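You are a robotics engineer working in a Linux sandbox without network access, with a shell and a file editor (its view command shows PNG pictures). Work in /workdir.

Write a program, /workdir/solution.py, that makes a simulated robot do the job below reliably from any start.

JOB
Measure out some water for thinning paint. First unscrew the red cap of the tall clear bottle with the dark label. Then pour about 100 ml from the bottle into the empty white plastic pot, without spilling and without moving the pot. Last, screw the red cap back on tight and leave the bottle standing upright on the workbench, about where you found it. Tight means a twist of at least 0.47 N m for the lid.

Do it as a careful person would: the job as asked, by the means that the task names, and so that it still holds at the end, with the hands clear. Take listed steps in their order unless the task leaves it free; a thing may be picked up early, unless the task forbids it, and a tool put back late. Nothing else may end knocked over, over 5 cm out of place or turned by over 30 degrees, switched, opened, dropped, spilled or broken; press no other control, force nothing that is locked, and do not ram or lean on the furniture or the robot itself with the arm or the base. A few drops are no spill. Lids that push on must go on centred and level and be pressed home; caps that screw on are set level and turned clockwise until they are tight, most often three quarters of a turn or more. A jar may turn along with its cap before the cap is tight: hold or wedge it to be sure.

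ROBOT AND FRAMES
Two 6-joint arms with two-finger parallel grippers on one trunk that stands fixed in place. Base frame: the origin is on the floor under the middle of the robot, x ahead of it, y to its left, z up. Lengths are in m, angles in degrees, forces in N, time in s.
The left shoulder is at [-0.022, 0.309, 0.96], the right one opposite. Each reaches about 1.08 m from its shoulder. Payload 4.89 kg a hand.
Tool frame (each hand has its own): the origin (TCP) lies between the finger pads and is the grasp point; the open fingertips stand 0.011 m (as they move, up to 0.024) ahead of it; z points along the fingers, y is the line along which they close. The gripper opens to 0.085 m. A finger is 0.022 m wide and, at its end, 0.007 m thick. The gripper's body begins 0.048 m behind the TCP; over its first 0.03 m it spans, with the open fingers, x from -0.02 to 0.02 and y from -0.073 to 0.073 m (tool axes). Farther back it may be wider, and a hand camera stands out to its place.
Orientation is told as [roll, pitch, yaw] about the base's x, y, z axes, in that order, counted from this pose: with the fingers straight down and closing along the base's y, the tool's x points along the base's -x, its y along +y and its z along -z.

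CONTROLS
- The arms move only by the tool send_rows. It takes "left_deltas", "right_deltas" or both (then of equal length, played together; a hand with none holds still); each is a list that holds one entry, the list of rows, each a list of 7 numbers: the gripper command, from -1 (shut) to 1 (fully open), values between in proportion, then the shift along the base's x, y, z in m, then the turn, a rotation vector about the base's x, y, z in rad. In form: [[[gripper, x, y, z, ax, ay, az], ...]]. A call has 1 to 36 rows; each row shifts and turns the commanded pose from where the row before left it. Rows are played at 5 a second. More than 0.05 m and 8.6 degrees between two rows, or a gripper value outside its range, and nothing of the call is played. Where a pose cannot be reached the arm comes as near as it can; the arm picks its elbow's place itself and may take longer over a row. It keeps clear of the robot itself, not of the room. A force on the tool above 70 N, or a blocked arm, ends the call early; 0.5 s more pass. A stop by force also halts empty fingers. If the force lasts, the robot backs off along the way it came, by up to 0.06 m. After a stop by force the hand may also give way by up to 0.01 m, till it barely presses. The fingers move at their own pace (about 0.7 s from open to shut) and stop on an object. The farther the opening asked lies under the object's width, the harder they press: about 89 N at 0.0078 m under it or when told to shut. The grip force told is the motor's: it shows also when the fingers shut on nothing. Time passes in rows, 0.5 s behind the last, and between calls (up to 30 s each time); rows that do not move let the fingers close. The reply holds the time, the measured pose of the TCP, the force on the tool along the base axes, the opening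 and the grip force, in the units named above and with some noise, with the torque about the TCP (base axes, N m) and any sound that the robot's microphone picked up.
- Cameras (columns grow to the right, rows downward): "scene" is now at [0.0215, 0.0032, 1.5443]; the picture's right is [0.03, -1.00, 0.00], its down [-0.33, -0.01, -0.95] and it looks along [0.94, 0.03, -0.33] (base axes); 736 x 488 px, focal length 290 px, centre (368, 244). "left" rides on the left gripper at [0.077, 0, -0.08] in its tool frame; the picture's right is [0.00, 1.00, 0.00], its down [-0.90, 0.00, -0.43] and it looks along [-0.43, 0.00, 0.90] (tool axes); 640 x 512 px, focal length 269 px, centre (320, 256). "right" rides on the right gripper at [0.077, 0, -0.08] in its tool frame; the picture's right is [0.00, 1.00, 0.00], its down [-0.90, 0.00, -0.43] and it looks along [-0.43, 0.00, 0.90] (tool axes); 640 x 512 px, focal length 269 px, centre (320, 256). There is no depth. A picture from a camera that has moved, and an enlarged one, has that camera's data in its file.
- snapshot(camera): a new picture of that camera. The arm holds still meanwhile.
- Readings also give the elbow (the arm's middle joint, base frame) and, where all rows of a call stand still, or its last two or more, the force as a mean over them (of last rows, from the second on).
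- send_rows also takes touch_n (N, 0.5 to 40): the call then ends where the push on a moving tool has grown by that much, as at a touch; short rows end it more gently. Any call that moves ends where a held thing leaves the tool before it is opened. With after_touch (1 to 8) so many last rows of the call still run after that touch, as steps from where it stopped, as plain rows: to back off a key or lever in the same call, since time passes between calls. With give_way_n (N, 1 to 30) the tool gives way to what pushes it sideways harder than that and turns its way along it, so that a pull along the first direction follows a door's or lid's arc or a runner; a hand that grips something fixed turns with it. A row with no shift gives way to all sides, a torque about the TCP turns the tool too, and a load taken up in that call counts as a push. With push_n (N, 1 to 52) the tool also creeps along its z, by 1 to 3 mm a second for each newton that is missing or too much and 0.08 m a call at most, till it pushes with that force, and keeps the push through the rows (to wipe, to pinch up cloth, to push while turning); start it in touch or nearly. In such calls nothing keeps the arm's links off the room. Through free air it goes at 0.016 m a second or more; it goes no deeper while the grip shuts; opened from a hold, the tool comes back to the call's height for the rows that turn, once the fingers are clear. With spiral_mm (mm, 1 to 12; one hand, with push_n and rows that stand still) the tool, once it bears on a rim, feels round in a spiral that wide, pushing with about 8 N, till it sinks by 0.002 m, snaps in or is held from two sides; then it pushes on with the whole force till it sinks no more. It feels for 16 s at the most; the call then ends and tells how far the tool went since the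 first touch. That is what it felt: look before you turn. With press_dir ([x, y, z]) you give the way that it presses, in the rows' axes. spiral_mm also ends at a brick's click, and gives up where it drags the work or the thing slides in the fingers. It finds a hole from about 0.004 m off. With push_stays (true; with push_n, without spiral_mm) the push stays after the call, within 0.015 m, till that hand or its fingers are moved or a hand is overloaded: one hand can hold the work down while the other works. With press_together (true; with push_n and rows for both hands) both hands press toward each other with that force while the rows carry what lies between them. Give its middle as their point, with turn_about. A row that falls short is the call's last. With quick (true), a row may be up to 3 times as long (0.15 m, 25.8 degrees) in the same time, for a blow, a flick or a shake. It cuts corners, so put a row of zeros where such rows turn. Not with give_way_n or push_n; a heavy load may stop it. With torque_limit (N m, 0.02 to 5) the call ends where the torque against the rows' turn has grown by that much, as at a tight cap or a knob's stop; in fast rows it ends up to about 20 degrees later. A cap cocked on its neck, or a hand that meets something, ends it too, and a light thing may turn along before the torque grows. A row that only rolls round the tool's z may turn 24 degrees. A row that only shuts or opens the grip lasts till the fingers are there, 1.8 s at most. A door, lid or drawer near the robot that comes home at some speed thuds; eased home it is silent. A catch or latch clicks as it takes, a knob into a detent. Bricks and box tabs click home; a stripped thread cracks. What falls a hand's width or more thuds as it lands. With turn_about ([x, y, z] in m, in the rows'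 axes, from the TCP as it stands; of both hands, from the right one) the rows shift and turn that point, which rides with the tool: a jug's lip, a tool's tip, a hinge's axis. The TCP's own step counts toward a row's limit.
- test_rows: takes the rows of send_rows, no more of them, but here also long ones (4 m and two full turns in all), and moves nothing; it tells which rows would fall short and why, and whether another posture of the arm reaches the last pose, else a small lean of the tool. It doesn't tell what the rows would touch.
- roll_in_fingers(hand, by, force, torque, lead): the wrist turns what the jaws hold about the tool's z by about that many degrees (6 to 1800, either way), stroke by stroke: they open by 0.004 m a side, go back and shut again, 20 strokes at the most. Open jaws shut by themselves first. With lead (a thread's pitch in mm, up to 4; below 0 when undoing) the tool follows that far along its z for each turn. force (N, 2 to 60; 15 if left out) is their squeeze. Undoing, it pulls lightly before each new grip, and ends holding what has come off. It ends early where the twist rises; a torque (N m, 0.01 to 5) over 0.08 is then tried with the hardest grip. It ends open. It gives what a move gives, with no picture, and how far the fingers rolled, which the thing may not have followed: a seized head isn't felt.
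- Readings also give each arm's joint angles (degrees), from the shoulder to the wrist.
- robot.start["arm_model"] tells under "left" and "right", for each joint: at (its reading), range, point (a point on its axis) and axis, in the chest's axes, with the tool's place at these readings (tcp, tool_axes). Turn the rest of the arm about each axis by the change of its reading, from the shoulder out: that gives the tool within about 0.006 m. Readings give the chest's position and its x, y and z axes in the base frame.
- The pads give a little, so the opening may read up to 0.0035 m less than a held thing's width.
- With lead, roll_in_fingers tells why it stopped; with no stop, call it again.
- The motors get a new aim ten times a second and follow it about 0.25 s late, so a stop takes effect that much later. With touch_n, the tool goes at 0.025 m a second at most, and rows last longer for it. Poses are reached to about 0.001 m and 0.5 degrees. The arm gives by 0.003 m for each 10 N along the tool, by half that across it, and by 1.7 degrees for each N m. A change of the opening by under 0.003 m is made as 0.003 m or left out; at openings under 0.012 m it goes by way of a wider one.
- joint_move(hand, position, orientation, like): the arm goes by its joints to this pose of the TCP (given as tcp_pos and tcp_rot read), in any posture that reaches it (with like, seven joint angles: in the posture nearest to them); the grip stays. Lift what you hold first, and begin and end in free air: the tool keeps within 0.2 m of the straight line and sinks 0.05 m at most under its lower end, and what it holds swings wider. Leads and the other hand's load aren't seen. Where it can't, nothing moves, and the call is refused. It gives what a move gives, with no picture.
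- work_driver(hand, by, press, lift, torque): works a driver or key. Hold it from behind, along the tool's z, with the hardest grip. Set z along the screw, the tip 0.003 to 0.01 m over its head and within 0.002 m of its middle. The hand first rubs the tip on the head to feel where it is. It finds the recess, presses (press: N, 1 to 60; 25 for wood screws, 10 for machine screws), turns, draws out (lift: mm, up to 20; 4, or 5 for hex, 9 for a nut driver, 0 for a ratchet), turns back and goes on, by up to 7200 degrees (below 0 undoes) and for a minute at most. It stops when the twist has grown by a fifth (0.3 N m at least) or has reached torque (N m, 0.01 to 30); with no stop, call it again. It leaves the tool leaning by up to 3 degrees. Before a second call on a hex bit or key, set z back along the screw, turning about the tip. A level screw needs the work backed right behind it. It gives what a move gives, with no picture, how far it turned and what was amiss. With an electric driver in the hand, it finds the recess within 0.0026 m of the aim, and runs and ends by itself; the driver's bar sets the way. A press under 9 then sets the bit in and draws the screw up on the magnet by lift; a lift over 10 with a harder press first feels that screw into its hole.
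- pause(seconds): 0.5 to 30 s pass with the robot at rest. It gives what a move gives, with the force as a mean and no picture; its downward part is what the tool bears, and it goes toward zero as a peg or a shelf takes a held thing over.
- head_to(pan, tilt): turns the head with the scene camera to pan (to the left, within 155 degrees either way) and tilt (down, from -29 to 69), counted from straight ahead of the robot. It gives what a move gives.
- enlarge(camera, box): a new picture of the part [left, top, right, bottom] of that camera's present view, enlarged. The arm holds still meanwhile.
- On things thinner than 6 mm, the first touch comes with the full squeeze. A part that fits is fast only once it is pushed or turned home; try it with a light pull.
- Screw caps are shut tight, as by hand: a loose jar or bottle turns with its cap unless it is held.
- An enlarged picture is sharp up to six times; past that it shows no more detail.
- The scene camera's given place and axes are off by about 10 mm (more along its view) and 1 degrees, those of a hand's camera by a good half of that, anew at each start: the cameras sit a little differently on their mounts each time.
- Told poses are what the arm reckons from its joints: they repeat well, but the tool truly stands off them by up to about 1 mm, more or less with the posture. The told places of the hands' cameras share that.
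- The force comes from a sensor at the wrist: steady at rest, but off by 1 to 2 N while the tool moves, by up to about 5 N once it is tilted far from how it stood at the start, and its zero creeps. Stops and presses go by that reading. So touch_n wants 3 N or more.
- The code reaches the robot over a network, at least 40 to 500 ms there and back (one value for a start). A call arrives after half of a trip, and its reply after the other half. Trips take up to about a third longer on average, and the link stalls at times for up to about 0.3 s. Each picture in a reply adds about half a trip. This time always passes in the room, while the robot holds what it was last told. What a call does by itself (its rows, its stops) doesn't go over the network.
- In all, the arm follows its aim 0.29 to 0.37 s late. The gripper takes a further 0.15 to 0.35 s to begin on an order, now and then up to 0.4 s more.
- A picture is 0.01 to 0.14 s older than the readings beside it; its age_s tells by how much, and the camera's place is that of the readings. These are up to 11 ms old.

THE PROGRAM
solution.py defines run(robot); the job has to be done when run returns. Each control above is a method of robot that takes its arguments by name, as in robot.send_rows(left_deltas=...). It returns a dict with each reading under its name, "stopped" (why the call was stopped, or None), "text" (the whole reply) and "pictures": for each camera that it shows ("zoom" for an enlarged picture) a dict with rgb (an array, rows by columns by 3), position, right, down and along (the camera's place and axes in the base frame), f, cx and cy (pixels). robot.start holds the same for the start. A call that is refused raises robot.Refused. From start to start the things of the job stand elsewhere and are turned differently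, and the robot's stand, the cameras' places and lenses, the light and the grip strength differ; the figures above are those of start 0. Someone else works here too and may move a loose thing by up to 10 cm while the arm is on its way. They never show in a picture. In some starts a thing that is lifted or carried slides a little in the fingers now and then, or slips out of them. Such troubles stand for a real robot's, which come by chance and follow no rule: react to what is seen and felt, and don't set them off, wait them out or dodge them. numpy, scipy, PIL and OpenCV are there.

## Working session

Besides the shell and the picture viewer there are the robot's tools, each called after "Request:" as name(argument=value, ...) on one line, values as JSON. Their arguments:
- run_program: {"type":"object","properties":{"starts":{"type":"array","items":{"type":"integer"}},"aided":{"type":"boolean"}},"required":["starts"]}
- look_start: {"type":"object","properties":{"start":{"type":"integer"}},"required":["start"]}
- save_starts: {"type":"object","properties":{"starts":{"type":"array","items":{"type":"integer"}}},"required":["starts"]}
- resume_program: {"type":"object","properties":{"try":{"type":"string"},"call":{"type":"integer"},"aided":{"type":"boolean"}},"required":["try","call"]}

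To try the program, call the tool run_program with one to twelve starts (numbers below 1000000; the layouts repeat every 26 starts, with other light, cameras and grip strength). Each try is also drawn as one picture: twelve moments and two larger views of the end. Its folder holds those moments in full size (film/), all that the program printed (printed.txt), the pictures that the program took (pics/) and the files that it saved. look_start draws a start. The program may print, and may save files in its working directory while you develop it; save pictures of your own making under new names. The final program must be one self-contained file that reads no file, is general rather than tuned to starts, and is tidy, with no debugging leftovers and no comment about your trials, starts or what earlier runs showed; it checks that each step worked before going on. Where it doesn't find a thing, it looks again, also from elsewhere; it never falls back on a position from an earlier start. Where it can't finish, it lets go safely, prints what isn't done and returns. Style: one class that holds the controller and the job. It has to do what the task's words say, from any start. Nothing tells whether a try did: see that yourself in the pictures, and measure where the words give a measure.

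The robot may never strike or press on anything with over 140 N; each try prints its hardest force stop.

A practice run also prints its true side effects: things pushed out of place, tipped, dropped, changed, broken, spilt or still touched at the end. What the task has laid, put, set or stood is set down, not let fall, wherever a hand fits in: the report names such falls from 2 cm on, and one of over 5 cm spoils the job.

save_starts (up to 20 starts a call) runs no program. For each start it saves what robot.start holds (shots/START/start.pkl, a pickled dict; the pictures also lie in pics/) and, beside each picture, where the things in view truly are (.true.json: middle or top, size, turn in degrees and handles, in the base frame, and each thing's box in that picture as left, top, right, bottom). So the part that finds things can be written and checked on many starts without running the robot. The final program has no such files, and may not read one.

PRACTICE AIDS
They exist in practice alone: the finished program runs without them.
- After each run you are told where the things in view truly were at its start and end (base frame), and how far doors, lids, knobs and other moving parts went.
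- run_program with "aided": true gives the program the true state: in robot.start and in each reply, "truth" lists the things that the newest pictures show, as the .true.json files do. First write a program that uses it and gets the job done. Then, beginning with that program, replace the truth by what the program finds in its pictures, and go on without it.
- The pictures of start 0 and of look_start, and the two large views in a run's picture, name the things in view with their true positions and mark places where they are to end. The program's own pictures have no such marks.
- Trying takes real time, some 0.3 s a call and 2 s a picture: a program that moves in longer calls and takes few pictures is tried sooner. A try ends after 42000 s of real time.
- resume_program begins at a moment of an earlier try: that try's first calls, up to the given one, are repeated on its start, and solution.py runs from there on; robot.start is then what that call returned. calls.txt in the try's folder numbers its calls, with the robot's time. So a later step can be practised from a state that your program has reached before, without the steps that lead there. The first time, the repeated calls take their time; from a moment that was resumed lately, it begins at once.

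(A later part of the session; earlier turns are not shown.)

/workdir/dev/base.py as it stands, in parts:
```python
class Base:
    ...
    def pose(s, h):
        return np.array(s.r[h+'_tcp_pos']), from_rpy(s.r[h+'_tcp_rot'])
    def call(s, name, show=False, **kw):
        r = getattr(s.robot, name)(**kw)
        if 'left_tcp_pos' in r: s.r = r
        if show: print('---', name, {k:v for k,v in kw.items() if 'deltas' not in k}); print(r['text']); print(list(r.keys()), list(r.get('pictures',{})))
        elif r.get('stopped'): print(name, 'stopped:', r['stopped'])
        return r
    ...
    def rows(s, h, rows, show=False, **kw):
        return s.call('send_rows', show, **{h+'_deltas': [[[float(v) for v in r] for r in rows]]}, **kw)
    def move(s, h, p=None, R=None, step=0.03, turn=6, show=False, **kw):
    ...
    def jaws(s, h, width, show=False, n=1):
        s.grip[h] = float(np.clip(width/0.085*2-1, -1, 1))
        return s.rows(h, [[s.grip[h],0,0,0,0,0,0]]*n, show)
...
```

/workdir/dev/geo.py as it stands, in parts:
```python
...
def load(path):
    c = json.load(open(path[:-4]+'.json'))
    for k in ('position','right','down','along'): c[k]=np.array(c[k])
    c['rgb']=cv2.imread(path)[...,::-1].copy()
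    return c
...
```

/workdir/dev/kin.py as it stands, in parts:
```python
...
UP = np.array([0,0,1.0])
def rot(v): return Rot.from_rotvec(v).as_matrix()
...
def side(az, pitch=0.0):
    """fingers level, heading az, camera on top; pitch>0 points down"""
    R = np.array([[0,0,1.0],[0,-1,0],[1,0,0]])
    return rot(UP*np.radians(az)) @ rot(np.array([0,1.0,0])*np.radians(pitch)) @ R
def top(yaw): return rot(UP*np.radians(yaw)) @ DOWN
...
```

View /workdir/runs/003_start2/film.png

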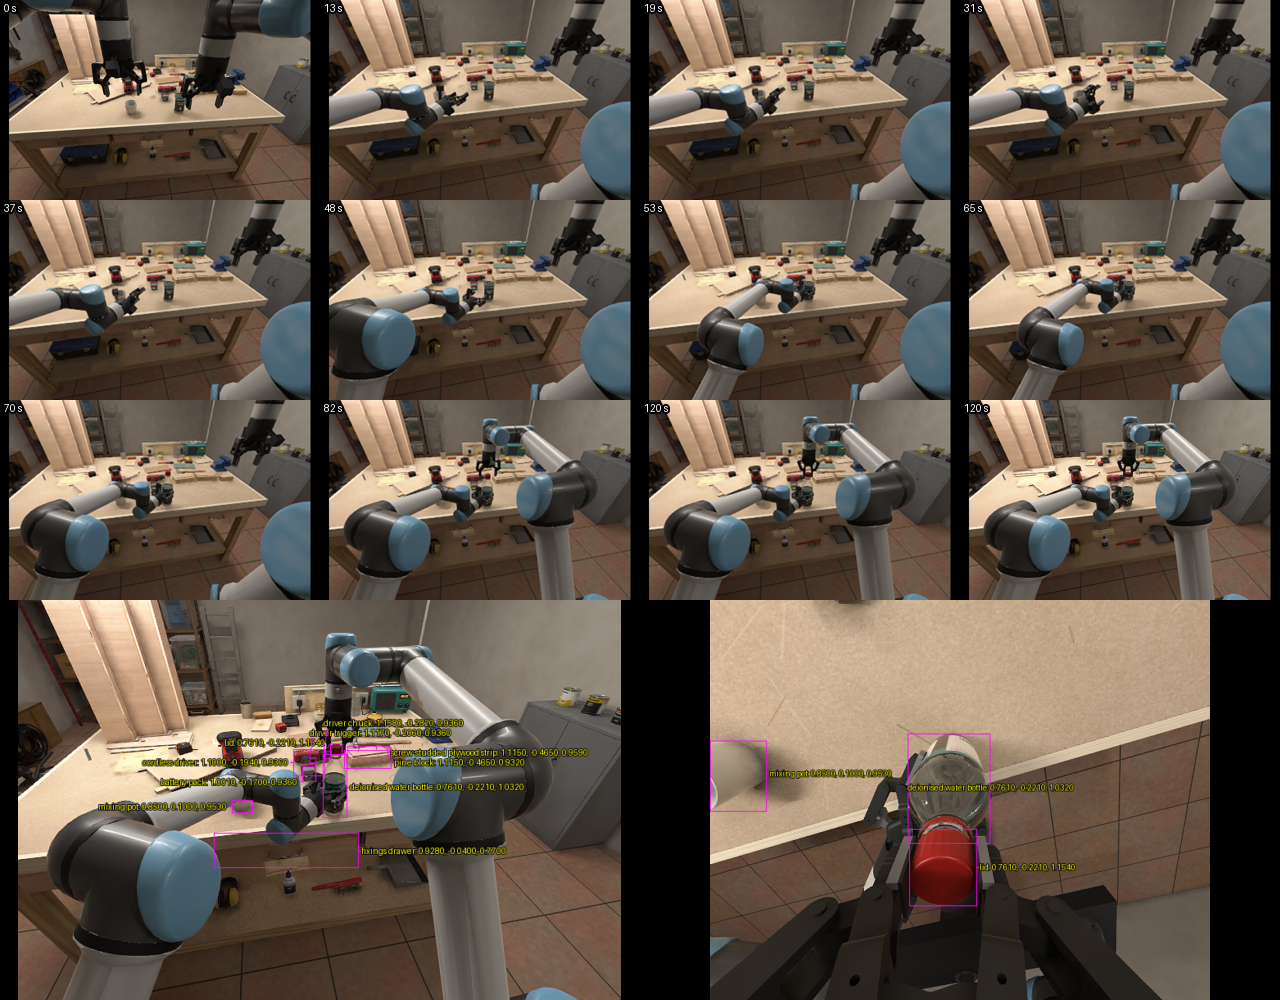

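```bash
cd /workdir && cat > dev/e3.py <<'EOF'
import pickle
def rd(s,h,T=1.0,tag=''):
    r=s.call('pause',seconds=T)
    p,R=s.pose(h)
    print(f"{tag} t={r['time']} tilt={np.degrees(np.arccos(min(1,R[2,0]))):.1f} F={r[h+'_mean force']} f={r[h+'_ft_force']} T={r[h+'_ft_torque']} w={r[h+'_gripper_width']} g={r[h+'_grip_force']}", [l for l in r['text'].split('\n')[24:]])
    return np.array(r[h+'_mean force'])
def tr(s):
    for t in s.r.get('truth',[]):
        if t['name'] in ('lid',) or 'bottle' in t['name'] or 'pot' in t['name']: print('   ',t)
def zoom(s,cam,p,half):
    c=s.call('snapshot',camera=cam)['pictures'][cam]
    d=np.array(p)-c['position']; z=d@c['along']; u=c['cx']+c['f']*(d@c['right'])/z; v=c['cy']+c['f']*(d@c['down'])/z; h=half*c['f']/z
    return s.call('enlarge',camera=cam,box=[int(u-h),int(v-h),int(u+h),int(v+h)])
def run(robot):
    robot.start['arm_model']=pickle.load(open('/workdir/shots/2/start.pkl','rb'))['arm_model']
    robot.start.update(robot.pause(seconds=0.5))
    s = Base(robot); s.grip={'left':0.067/0.085*2-1,'right':-1}
    pot=np.array([0.85,0.1,0.995])
    p,R=s.pose('right')
    s.move('right',p+[0,0,0.04],step=0.008)
    s.move('right',[0.70,-0.22,1.21],top(0))
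    zoom(s,'right',[0.76,-0.22,1.15],0.04)
    s.move('right',[0.70,-0.40,1.21],top(0))
    s.jaws('left',0.067)
    rd(s,'left')
    p,R=s.pose('left')
    s.move('left',p+[0,0,0.12],step=0.01)
    az=-20; R0=side(az); u=R0[:,2]; l=np.cross(UP,u)
    s.move('left',[0.76,0.0,1.14],R0,step=0.015)
    s.move('left',pot+0.145*l+[0,0,0.145],R0,step=0.015)
    lipl=np.array([0.133,0.014,0])
    def at(a):
        R=rot(u*np.radians(a))@R0
        drop=0.243*np.cos(np.radians(a))+0.024*np.sin(np.radians(a))
        lip=pot+0.015*l; lip[2]=max(0.91+drop+0.015,0.995+0.025)
        if a<50: lip+=l*0.1*(50-a)/50
        return lip-R@lipl,R
    for a in (0,15,30,45,55,60):
        s.move('left',*at(a),step=0.01,turn=3); rd(s,'left',tag=a)
    s.move('right',[0.72,-0.12,1.22],top(70))
    s.call('head_to',pan=8,tilt=35)
    zoom(s,'scene',pot,0.15); tr(s)
    zoom(s,'right',pot,0.1)
    pa,Ra=at(60)
    for a in range(61,80):
        pb,Rb=at(a)
        r=s.rows('left',[[s.grip['left'],*(pb-pa),*(u*np.radians(1))]])
        pa=pb
        print('   move',r['time'],r['left_ft_force'],r['text'].split('\n')[21:])
        F=[rd(s,'left',tag=a)[2] for k in range(2)]
        if F[1]-F[0]>0.08:
            for k in range(6): rd(s,'left',tag=a)
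            zoom(s,'scene',pot,0.15); tr(s)
            zoom(s,'right',pot,0.1)
            break
EOF
cat dev/kin.py dev/base.py dev/e3.py > solution.py
```

```text
(no output)
```

Request:
resume_program(try="003_start2", call=58, aided=true)

```text
start 2: the program ran to its end; ended at 235 s after 78 calls; force stops 0; side effects: spirit tipped; spirit is still touched; spirit/cap is still touched; picture: runs/004_start2/film.png
truly, at the start (base frame, m): deionised water bottle middle [0.83, -0.25, 1.031], turned -90.0 degrees; mixing pot middle [0.85, 0.1, 0.953], turned -90.0 degrees
truly, at the end (base frame, m): deionised water bottle middle [0.898, 0.227, 0.998], turned -36.0 degrees; mixing pot middle [0.85, 0.1, 0.953], turned -90.0 degrees; lid middle [0.72, -0.121, 1.212], turned 163.0 degrees; battery pack middle [1.155, 0.142, 1.017], turned 8.0 degrees; long pine batten middle [1.177, 0.182, 0.917], turned -53.0 degrees; cordless sander middle [1.214, 0.151, 0.988], turned 8.0 degrees; thin plywood sheet middle [1.241, 0.229, 0.927], turned -53.0 degrees; sander switch middle [1.231, 0.1, 1.003], slid to -0.0 (shut 0.0, open 0.014); fixings drawer middle [0.928, -0.04, 0.77], slid to 0.0 (shut 0.0, open 0.34); abrasives drawer middle [0.928, 0.54, 0.77], slid to 0.0 (shut 0.0, open 0.34); battery pack middle [1.001, -0.17, 0.936], turned -90.0 degrees; paper clamp lever middle [1.311, 0.173, 0.953], turned to -0.0 degrees (shut 0.0, open 50.0)
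truly, parts that move: fixings drawer slides from 0 (shut) to 340 (open) mm: 0 at the start, 0 to 0 on the way, 0 at the end; driver trigger slides from 0 (shut) to 8 (open) mm: -0 at the start, -0 to -0 on the way, -0 at the end; driver chuck turns from 0 (shut) to 360 (open) degrees: -0 at the start, -0 to -0 on the way, -0 at the end; abrasives drawer slides from 0 (shut) to 340 (open) mm: 0 at the start, 0 to 0 on the way, 0 at the end; sander switch slides from 0 (shut) to 14 (open) mm: -0 at the start, -0 to -0 on the way, -0 at the end; paper clamp lever turns from 0 (shut) to 50 (open) degrees: -0 at the start, -0 to -0 on the way, -0 at the end
5, -7.7] []
68 t=202.6 tilt=68.0 F=[2.11, 1.5, -7.81] f=[2.3, 1.6, -7.9] T=[-0.27, -0.17, -0.37] w=0.0701 g=37.4 []
68 t=204.2 tilt=68.0 F=[2.13, 1.52, -7.77] f=[2.0, 1.4, -7.7] T=[-0.26, -0.15, -0.32] w=0.0701 g=37.4 []
   move 205.1 [2.1, 2.0, -7.6] []
69 t=206.7 tilt=69.1 F=[2.17, 2.01, -7.31] f=[2.1, 2.1, -7.2] T=[-0.23, -0.07, -0.41] w=0.0701 g=36.6 []
69 t=208.2 tilt=69.1 F=[2.18, 2.01, -7.32] f=[2.1, 1.5, -7.2] T=[-0.23, -0.08, -0.33] w=0.0701 g=36.5 []
   move 209.2 [2.3, 2.4, -7.2] []
70 t=210.8 tilt=70.3 F=[2.24, 2.66, -7.37] f=[2.6, 2.6, -7.6] T=[-0.25, -0.14, -0.5] w=0.0701 g=37.1 []
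70 t=212.3 tilt=70.3 F=[2.26, 2.64, -7.4] f=[2.2, 2.6, -7.3] T=[-0.24, -0.09, -0.48] w=0.0701 g=36.2 []
   move 213.3 [2.2, 2.7, -7.1] []
71 t=214.9 tilt=71.1 F=[2.08, 2.52, -7.13] f=[2.3, 2.5, -7.3] T=[-0.24, -0.1, -0.48] w=0.0701 g=36.4 []
71 t=216.6 tilt=71.1 F=[2.12, 2.58, -7.14] f=[2.1, 2.4, -7.3] T=[-0.24, -0.1, -0.46] w=0.0701 g=36.5 []
   move 217.5 [2.2, 2.5, -7.5] []
72 t=219.1 tilt=72.0 F=[2.24, 2.49, -7.51] f=[2.1, 2.3, -7.4] T=[-0.25, -0.1, -0.44] w=0.0701 g=36.7 []
72 t=220.7 tilt=72.0 F=[2.25, 2.5, -7.5] f=[2.4, 2.4, -7.6] T=[-0.24, -0.14, -0.46] w=0.0701 g=36.4 []
   move 221.6 [2.3, 2.2, -7.8] []
73 t=223.2 tilt=73.2 F=[2.26, 2.09, -7.73] f=[2.3, 2.2, -7.7] T=[-0.25, -0.14, -0.43] w=0.0701 g=37.0 []
73 t=224.7 tilt=73.2 F=[2.2, 2.09, -7.65] f=[1.9, 2.2, -7.5] T=[-0.25, -0.12, -0.42] w=0.0701 g=36.4 []
73 t=226.3 tilt=73.2 F=[2.19, 2.1, -7.68] f=[2.5, 1.8, -7.6] T=[-0.24, -0.13, -0.39] w=0.0701 g=36.7 []
73 t=227.9 tilt=73.2 F=[2.2, 2.12, -7.68] f=[2.6, 2.0, -7.6] T=[-0.24, -0.14, -0.43] w=0.0701 g=36.2 []
73 t=229.5 tilt=73.2 F=[2.24, 2.14, -7.7] f=[2.4, 2.2, -7.5] T=[-0.23, -0.11, -0.44] w=0.0701 g=36.0 []
73 t=231.0 tilt=73.2 F=[2.26, 2.17, -7.71] f=[2.4, 2.1, -7.5] T=[-0.24, -0.11, -0.42] w=0.0701 g=36.7 []
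73 t=232.6 tilt=73.2 F=[2.21, 2.12, -7.68] f=[2.1, 2.3, -7.6] T=[-0.25, -0.13, -0.43] w=0.0701 g=36.8 []
73 t=234.2 tilt=73.2 F=[2.21, 2.14, -7.68] f=[2.1, 2.1, -7.5] T=[-0.24, -0.12, -0.41] w=0.0701 g=36.7 []
    {'name': 'deionised water bottle', 'centre': [0.898, 0.227, 0.998], 'size': [0.076, 0.076, 0.243], 'yaw': -36.0, 'tilt': 73, 'foot_top_z': [0.912, 1.084]}
    {'name': 'mixing pot', 'centre': [0.85, 0.1, 0.953], 'size': [0.088, 0.086, 0.085], 'yaw': -90.0, 'tilt': 0, 'foot_top_z': [0.91, 0.995]}
    {'name': 'lid', 'centre': [0.72, -0.121, 1.212], 'size': [0.035, 0.035, 0.022], 'yaw': 163.0, 'tilt': 0, 'foot_top_z': [1.201, 1.223]}
```

```bash
cd /workdir/runs/004_start2; ls pics; cat printed.txt | head -50 | cut -c1-220; cat calls.txt | tail -5; python3 -c "
from PIL import Image
import glob
f=sorted(glob.glob('pics/*zoom.png'))
im=Image.new('RGB',(736*3,512*2))
for i,x in enumerate(f): im.paste(Image.open(x),((i%3)*736,(i//3)*512))
im.save('/tmp/m.png')"
```

```text
074_scene.json
074_scene.png
079_right.json
079_right.png
080_zoom.json
080_zoom.png
106_scene.json
106_scene.png
107_zoom.json
107_zoom.png
108_right.json
108_right.png
109_zoom.json
109_zoom.png
160_scene.json
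160_scene.png
161_zoom.json
161_zoom.png
162_right.json
162_right.png
163_zoom.json
163_zoom.png
 t=134.1 tilt=0.2 F=[1.59, 2.08, -8.59] f=[1.5, 2.6, -8.4] T=[-0.27, -0.21, -0.48] w=0.0701 g=35.7 []
0 t=150.2 tilt=0.0 F=[2.62, 2.58, -7.1] f=[2.4, 2.7, -7.0] T=[-0.07, -0.11, -0.53] w=0.0701 g=36.2 []
15 t=153.7 tilt=15.0 F=[2.47, 2.08, -7.64] f=[2.6, 2.0, -7.4] T=[-0.15, -0.14, -0.45] w=0.0701 g=35.9 []
30 t=157.3 tilt=30.0 F=[2.35, 2.29, -7.59] f=[2.7, 2.3, -7.8] T=[-0.2, -0.18, -0.47] w=0.0701 g=36.3 []
45 t=160.9 tilt=45.0 F=[2.2, 2.39, -7.33] f=[2.3, 2.4, -7.2] T=[-0.21, -0.09, -0.47] w=0.0701 g=36.1 []
55 t=164.0 tilt=54.9 F=[1.94, 1.97, -7.93] f=[2.0, 1.9, -8.1] T=[-0.28, -0.21, -0.4] w=0.0701 g=37.3 []
60 t=166.7 tilt=60.1 F=[2.22, 1.87, -7.36] f=[2.2, 1.8, -7.4] T=[-0.25, -0.11, -0.38] w=0.0701 g=36.8 []
    {'name': 'deionised water bottle', 'centre': [0.895, 0.22, 1.019], 'size': [0.076, 0.076, 0.243], 'yaw': -46.0, 'tilt': 60, 'foot_top_z': [0.912, 1.126]}
    {'name': 'mixing pot', 'centre': [0.85, 0.1, 0.953], 'size': [0.088, 0.086, 0.085], 'yaw': -90.0, 'tilt': 0, 'foot_top_z': [0.91, 0.995]}
    {'name': 'lid', 'centre': [0.72, -0.121, 1.212], 'size': [0.035, 0.035, 0.022], 'yaw': 163.0, 'tilt': 0, 'foot_top_z': [1.201, 1.223]}
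   move 172.5 [2.4, 2.0, -8.0] []
61 t=174.0 tilt=61.1 F=[2.13, 1.83, -7.98] f=[2.2, 1.5, -8.3] T=[-0.3, -0.24, -0.35] w=0.0701 g=36.8 []
61 t=175.6 tilt=61.1 F=[2.17, 1.87, -7.96] f=[1.9, 1.5, -8.2] T=[-0.29, -0.23, -0.33] w=0.0701 g=37.2 []
   move 176.5 [1.8, 1.5, -7.5] []
62 t=178.1 tilt=62.2 F=[1.88, 1.87, -7.36] f=[2.0, 1.5, -7.2] T=[-0.25, -0.08, -0.35] w=0.0701 g=36.7 []
62 t=179.7 tilt=62.2 F=[1.87, 1.88, -7.33] f=[1.7, 2.0, -7.3] T=[-0.26, -0.1, -0.4] w=0.0701 g=36.7 []
   move 180.6 [2.0, 2.5, -7.7] []
63 t=182.2 tilt=63.0 F=[2.18, 2.3, -7.5] f=[2.0, 2.4, -7.5] T=[-0.27, -0.12, -0.46] w=0.0701 g=36.7 []
63 t=183.8 tilt=63.0 F=[2.23, 2.31, -7.55] f=[2.3, 2.3, -8.2] T=[-0.31, -0.23, -0.46] w=0.0701 g=36.5 []
   move 184.7 [2.2, 2.7, -7.3] []
64 t=186.3 tilt=64.1 F=[2.24, 2.45, -7.47] f=[2.4, 2.3, -7.5] T=[-0.24, -0.12, -0.46] w=0.0701 g=36.6 []
64 t=187.8 tilt=64.1 F=[2.28, 2.47, -7.44] f=[2.2, 2.5, -7.5] T=[-0.25, -0.11, -0.47] w=0.0701 g=36.8 []
   move 188.8 [2.5, 2.2, -7.5] []
65 t=190.4 tilt=65.2 F=[2.57, 2.05, -7.5] f=[2.8, 2.3, -7.7] T=[-0.27, -0.14, -0.47] w=0.0701 g=37.2 []
65 t=191.9 tilt=65.2 F=[2.57, 2.1, -7.49] f=[2.5, 1.8, -7.4] T=[-0.26, -0.11, -0.39] w=0.0701 g=37.1 []
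   move 192.9 [1.1, 2.1, -7.5] []
66 t=194.4 tilt=66.0 F=[1.64, 2.01, -7.5] f=[1.8, 2.0, -7.5] T=[-0.26, -0.12, -0.39] w=0.0701 g=36.8 []
66 t=196.0 tilt=66.0 F=[1.64, 1.98, -7.52] f=[1.4, 2.1, -7.7] T=[-0.27, -0.15, -0.37] w=0.0701 g=36.6 []
   move 197.0 [2.5, 2.2, -7.9] []
67 t=198.5 tilt=67.2 F=[2.41, 1.87, -7.59] f=[2.3, 1.4, -7.6] T=[-0.26, -0.13, -0.34] w=0.0701 g=36.8 []
67 t=200.1 tilt=67.2 F=[2.37, 1.87, -7.56] f=[2.6, 1.8, -7.7] T=[-0.26, -0.14, -0.41] w=0.0701 g=36.2 []
   move 201.0 [2.5, 1.5, -7.7] []
68 t=202.6 tilt=68.0 F=[2.11, 1.5, -7.81] f=[2.3, 1.6, -7.9] T=[-0.27, -0.17, -0.37] w=0.0701 g=37.4 []
68 t=204.2 tilt=68.0 F=[2.13, 1.52, -7.77] f=[2.0, 1.4, -7.7] T=[-0.26, -0.15, -0.32] w=0.0701 g=37.4 []
   move 205.1 [2.1, 2.0, -7.6] []
69 t=206.7 tilt=69.1 F=[2.17, 2.01, -7.31] f=[2.1, 2.1, -7.2] T=[-0.23, -0.07, -0.41] w=0.0701 g=36.6 []
69 t=208.2 tilt=69.1 F=[2.18, 2.01, -7.32] f=[2.1, 1.5, -7.2] T=[-0.23, -0.08, -0.33] w=0.0701 g=36.5 []
   move 209.2 [2.3, 2.4, -7.2] []
70 t=210.8 tilt=70.3 F=[2.24, 2.66, -7.37] f=[2.6, 2.6, -7.6] T=[-0.25, -0.14, -0.5] w=0.0701 g=37.1 []
70 t=212.3 tilt=70.3 F=[2.26, 2.64, -7.4] f=[2.2, 2.6, -7.3] T=[-0.24, -0.09, -0.48] w=0.0701 g=36.2 []
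   move 213.3 [2.2, 2.7, -7.1] []
71 t=214.9 tilt=71.1 F=[2.08, 2.52, -7.13] f=[2.3, 2.5, -7.3] T=[-0.24, -0.1, -0.48] w=0.0701 g=36.4 []
71 t=216.6 tilt=71.1 F=[2.12, 2.58, -7.14] f=[2.1, 2.4, -7.3] T=[-0.24, -0.1, -0.46] w=0.0701 g=36.5 []
   move 217.5 [2.2, 2.5, -7.5] []
72 t=219.1 tilt=72.0 F=[2.24, 2.49, -7.51] f=[2.1, 2.3, -7.4] T=[-0.25, -0.1, -0.44] w=0.0701 g=36.7 []
72 t=220.7 tilt=72.0 F=[2.25, 2.5, -7.5] f=[2.4, 2.4, -7.6] T=[-0.24, -0.14, -0.46] w=0.0701 g=36.4 []
   move 221.6 [2.3, 2.2, -7.8] []
73 t=223.2 tilt=73.2 F=[2.26, 2.09, -7.73] f=[2.3, 2.2, -7.7] T=[-0.25, -0.14, -0.43] w=0.0701 g=37.0 []
73 t=224.7 tilt=73.2 F=[2.2, 2.09, -7.65] f=[1.9, 2.2, -7.5] T=[-0.25, -0.12, -0.42] w=0.0701 g=36.4 []
73 t=226.3 tilt=73.2 F=[2.19, 2.1, -7.68] f=[2.5, 1.8, -7.6] T=[-0.24, -0.13, -0.39] w=0.0701 g=36.7 []
132 234.2 s pause
133 234.2 s snapshot
134 234.3 s enlarge
135 234.4 s snapshot
136 234.5 s enlarge
```

View /tmp/m.png

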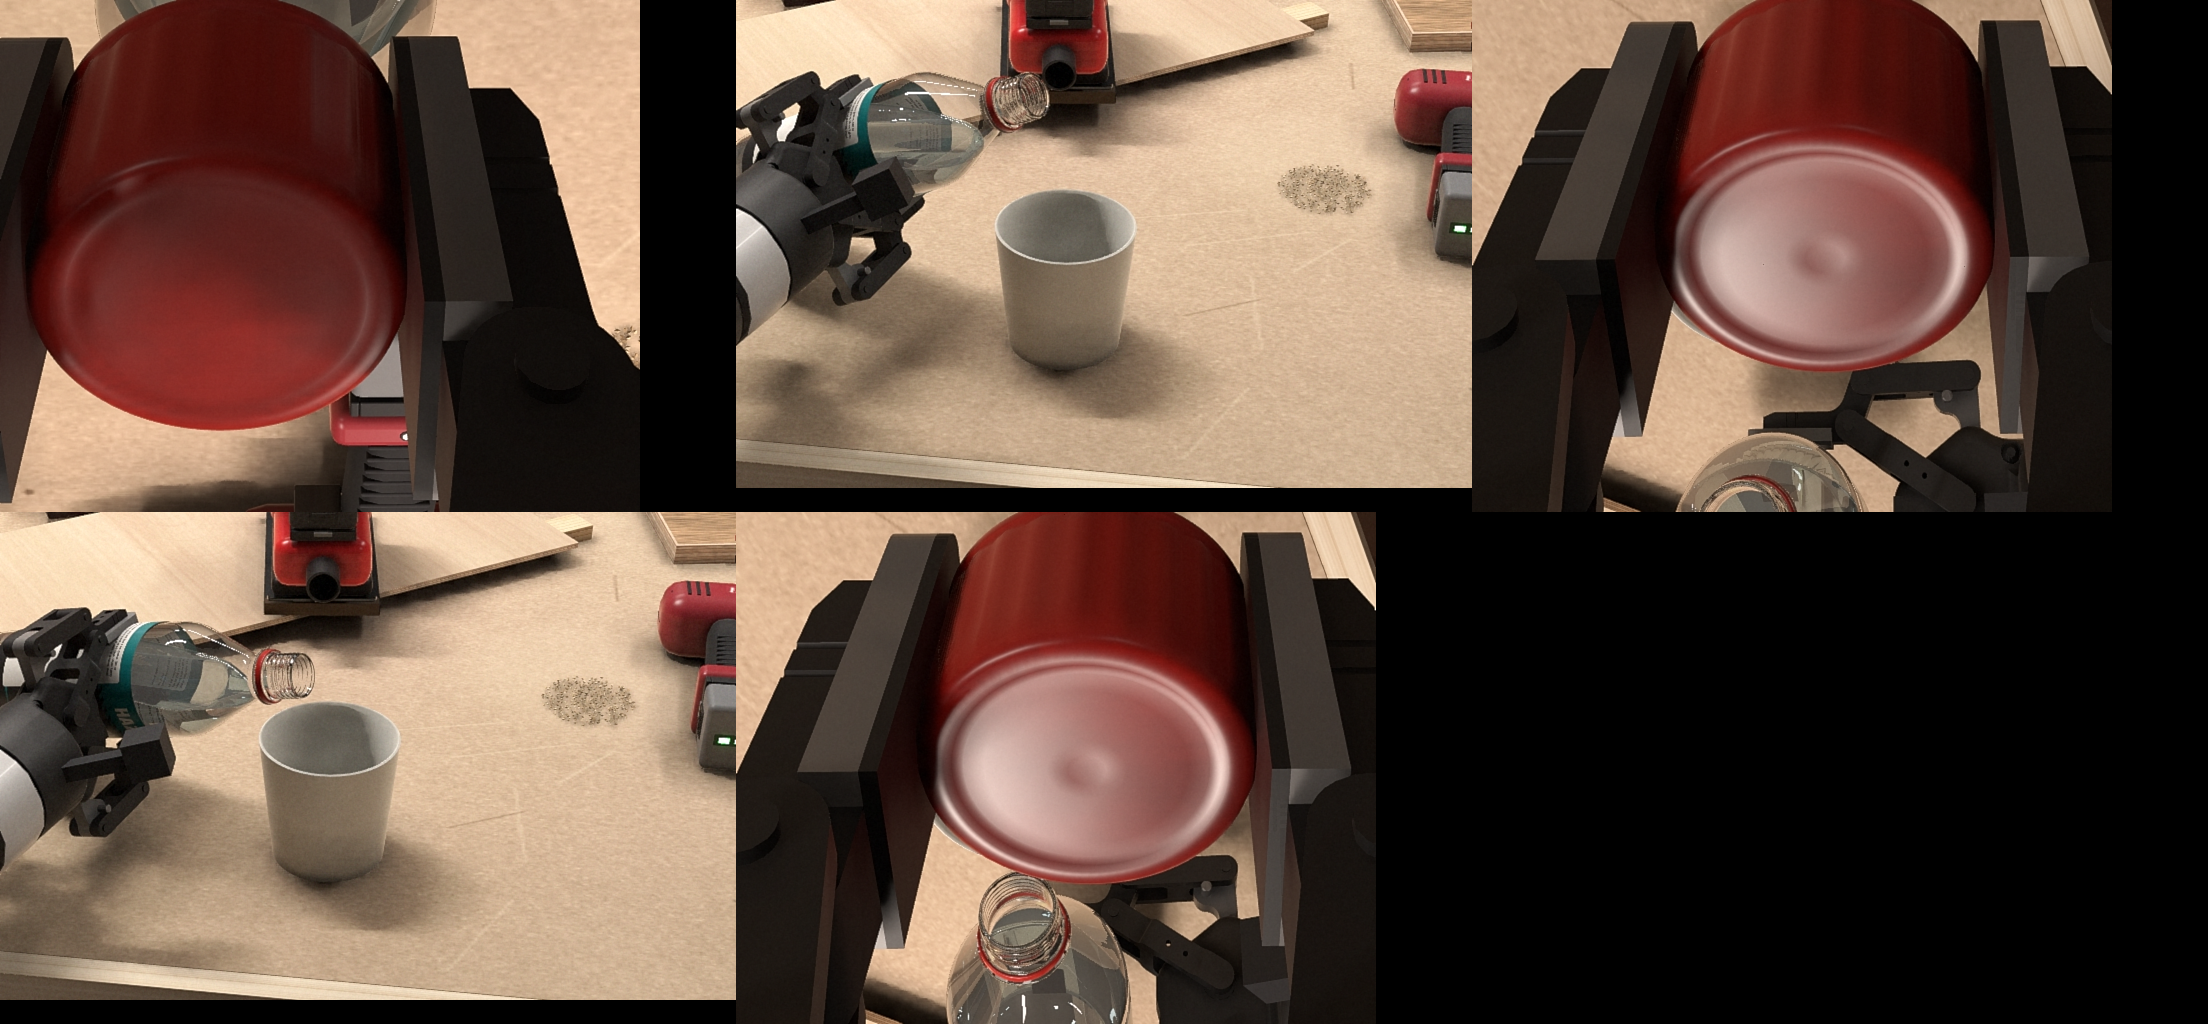

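```bash
cd /workdir && python3 - <<'EOF'
src=open('dev/e3.py').read()
head=src[:src.index('def run(robot)')]
open('dev/util.py','w').write(head+'''
def begin(robot, n):
    robot.start['arm_model']=pickle.load(open(f'/workdir/shots/{n}/start.pkl','rb'))['arm_model']
    robot.start.update(robot.pause(seconds=0.5))
    return Base(robot)
''')
EOF
cat > dev/e4.py <<'EOF'
def run(robot):
    s = begin(robot,2); s.grip={'left':0.067/0.085*2-1,'right':-1}
    pot=np.array([0.85,0.1,0.995])
    az=-20; R0=side(az); u=R0[:,2]; l=np.cross(UP,u)
    lipl=np.array([0.133,0.014,0])
    def at(a):
        R=rot(u*np.radians(a))@R0
        drop=0.243*np.cos(np.radians(a))+0.024*np.sin(np.radians(a))
        lip=pot+0.015*l; lip[2]=max(0.91+drop+0.015,0.995+0.025)
        return lip-R@lipl,R
    s.move('right',[0.73,-0.05,1.15],top(-60))
    zoom(s,'right',pot,0.07)
    pa,Ra=at(73)
    for a in range(74,88):
        pb,Rb=at(a)
        r=s.rows('left',[[s.grip['left'],*(pb-pa),*(u*np.radians(1))]])
        pa=pb
        print('   move',r['time'],r['left_ft_force'],r['text'].split('\n')[21:])
        F=[rd(s,'left',0.5,tag=a)[2] for k in range(6)]
        if a>76:
            s.call('enlarge',camera='scene',box=[300,185,400,265])
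            zoom(s,'right',pot,0.07)
    tr(s)
EOF
cat dev/kin.py dev/base.py dev/util.py dev/e4.py > solution.py; cat runs/004_start2/pics/161_zoom.json;cat runs/004_start2/pics/160_scene.json
```

```text
{"position": [0.0136, 0.014, 1.5151], "right": [0.1391, -0.9903, 0.0], "down": [-0.5687, -0.0799, -0.8187], "along": [0.8107, 0.1139, -0.5743], "f": 1618.1, "cx": 317.8, "cy": 339.7, "age_s": 0.033}{"position": [0.0136, 0.014, 1.5151], "right": [0.1391, -0.9903, 0.0], "down": [-0.5687, -0.0799, -0.8187], "along": [0.8107, 0.1139, -0.5743], "f": 338.2, "cx": 368.0, "cy": 244.0, "age_s": 0.043}
```

Request:
resume_program(try="004_start2", call=136, aided=true)

```text
start 2: the program ran to its end; ended at 348 s after 135 calls; force stops 0; side effects: spirit tipped; spirit is still touched; spirit/cap is still touched; picture: runs/005_start2/film.png
truly, at the start (base frame, m): deionised water bottle middle [0.83, -0.25, 1.031], turned -90.0 degrees; mixing pot middle [0.85, 0.1, 0.953], turned -90.0 degrees
truly, at the end (base frame, m): deionised water bottle middle [0.898, 0.229, 1.028], turned -23.0 degrees; mixing pot middle [0.85, 0.1, 0.953], turned -90.0 degrees; lid middle [0.731, -0.05, 1.142], turned 34.0 degrees; battery pack middle [1.155, 0.142, 1.017], turned 8.0 degrees; long pine batten middle [1.177, 0.182, 0.917], turned -53.0 degrees; cordless sander middle [1.214, 0.151, 0.988], turned 8.0 degrees; thin plywood sheet middle [1.241, 0.229, 0.927], turned -53.0 degrees; battery pack middle [1.001, -0.17, 0.936], turned -90.0 degrees; fixings drawer middle [0.928, -0.04, 0.77], slid to 0.0 (shut 0.0, open 0.34); abrasives drawer middle [0.928, 0.54, 0.77], slid to 0.0 (shut 0.0, open 0.34)
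truly, parts that move: fixings drawer slides from 0 (shut) to 340 (open) mm: 0 at the start, 0 to 0 on the way, 0 at the end; driver trigger slides from 0 (shut) to 8 (open) mm: -0 at the start, -0 to -0 on the way, -0 at the end; driver chuck turns from 0 (shut) to 360 (open) degrees: -0 at the start, -0 to -0 on the way, -0 at the end; abrasives drawer slides from 0 (shut) to 340 (open) mm: 0 at the start, 0 to 0 on the way, 0 at the end
03, 2.33, -6.55] f=[2.2, 2.4, -6.6] T=[-0.19, -0.17, -0.48] w=0.0701 g=36.3 []
   move 325.2 [1.9, 2.3, -7.3] []
85 t=326.2 tilt=85.0 F=[2.08, 2.38, -7.23] f=[2.2, 2.2, -7.4] T=[-0.22, -0.29, -0.45] w=0.0701 g=36.3 []
85 t=327.3 tilt=85.0 F=[2.1, 2.38, -7.17] f=[2.4, 2.4, -7.2] T=[-0.22, -0.27, -0.5] w=0.0701 g=36.1 []
85 t=328.4 tilt=85.0 F=[2.08, 2.36, -7.14] f=[2.2, 2.4, -7.1] T=[-0.21, -0.26, -0.48] w=0.0701 g=35.7 []
85 t=329.6 tilt=85.0 F=[2.09, 2.34, -7.05] f=[2.0, 2.6, -7.0] T=[-0.21, -0.25, -0.5] w=0.0701 g=36.3 []
85 t=330.7 tilt=85.0 F=[2.05, 2.38, -7.04] f=[2.1, 2.4, -7.0] T=[-0.21, -0.25, -0.49] w=0.0701 g=36.3 []
85 t=331.7 tilt=85.0 F=[2.11, 2.34, -6.98] f=[2.0, 2.2, -7.2] T=[-0.22, -0.29, -0.45] w=0.0701 g=36.4 []
   move 333.0 [1.8, 2.2, -6.8] []
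86 t=334.1 tilt=86.3 F=[1.8, 2.36, -6.47] f=[1.6, 2.3, -6.1] T=[-0.17, -0.16, -0.43] w=0.0701 g=36.1 []
86 t=335.1 tilt=86.3 F=[1.8, 2.35, -6.45] f=[2.1, 2.4, -6.7] T=[-0.2, -0.25, -0.47] w=0.0701 g=36.2 []
86 t=336.2 tilt=86.3 F=[1.76, 2.37, -6.42] f=[2.0, 2.0, -6.6] T=[-0.19, -0.25, -0.42] w=0.0701 g=36.7 []
86 t=337.3 tilt=86.3 F=[1.76, 2.33, -6.36] f=[1.5, 2.5, -6.6] T=[-0.2, -0.25, -0.45] w=0.0701 g=36.3 []
86 t=338.3 tilt=86.3 F=[1.74, 2.31, -6.34] f=[1.8, 2.3, -6.4] T=[-0.18, -0.22, -0.45] w=0.0701 g=36.9 []
86 t=339.4 tilt=86.3 F=[1.76, 2.33, -6.31] f=[1.7, 2.3, -6.1] T=[-0.18, -0.21, -0.44] w=0.0701 g=35.9 []
   move 340.7 [1.9, 2.2, -6.5] []
87 t=341.8 tilt=87.3 F=[1.84, 2.47, -6.43] f=[1.9, 2.3, -6.3] T=[-0.18, -0.24, -0.45] w=0.0701 g=36.2 []
87 t=342.8 tilt=87.3 F=[1.77, 2.49, -6.32] f=[1.9, 2.3, -6.2] T=[-0.17, -0.23, -0.44] w=0.0701 g=36.2 []
87 t=343.9 tilt=87.3 F=[1.76, 2.48, -6.24] f=[1.8, 2.5, -6.0] T=[-0.17, -0.21, -0.47] w=0.0701 g=35.8 []
87 t=344.9 tilt=87.3 F=[1.7, 2.47, -6.17] f=[1.6, 2.5, -6.3] T=[-0.19, -0.26, -0.46] w=0.0701 g=35.8 []
87 t=346.0 tilt=87.3 F=[1.74, 2.46, -6.14] f=[1.9, 2.5, -6.2] T=[-0.18, -0.24, -0.46] w=0.0701 g=36.4 []
87 t=347.3 tilt=87.3 F=[1.71, 2.45, -6.1] f=[2.0, 2.5, -6.5] T=[-0.21, -0.3, -0.47] w=0.0701 g=35.7 []
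    {'name': 'deionised water bottle', 'centre': [0.898, 0.229, 1.028], 'size': [0.076, 0.076, 0.243], 'yaw': -23.0, 'tilt': 87, 'foot_top_z': [0.969, 1.088]}
    {'name': 'mixing pot', 'centre': [0.85, 0.1, 0.953], 'size': [0.088, 0.086, 0.085], 'yaw': -90.0, 'tilt': 0, 'foot_top_z': [0.91, 0.995]}
    {'name': 'lid', 'centre': [0.731, -0.05, 1.142], 'size': [0.035, 0.035, 0.022], 'yaw': 34.0, 'tilt': 0, 'foot_top_z': [1.131, 1.153]}
```

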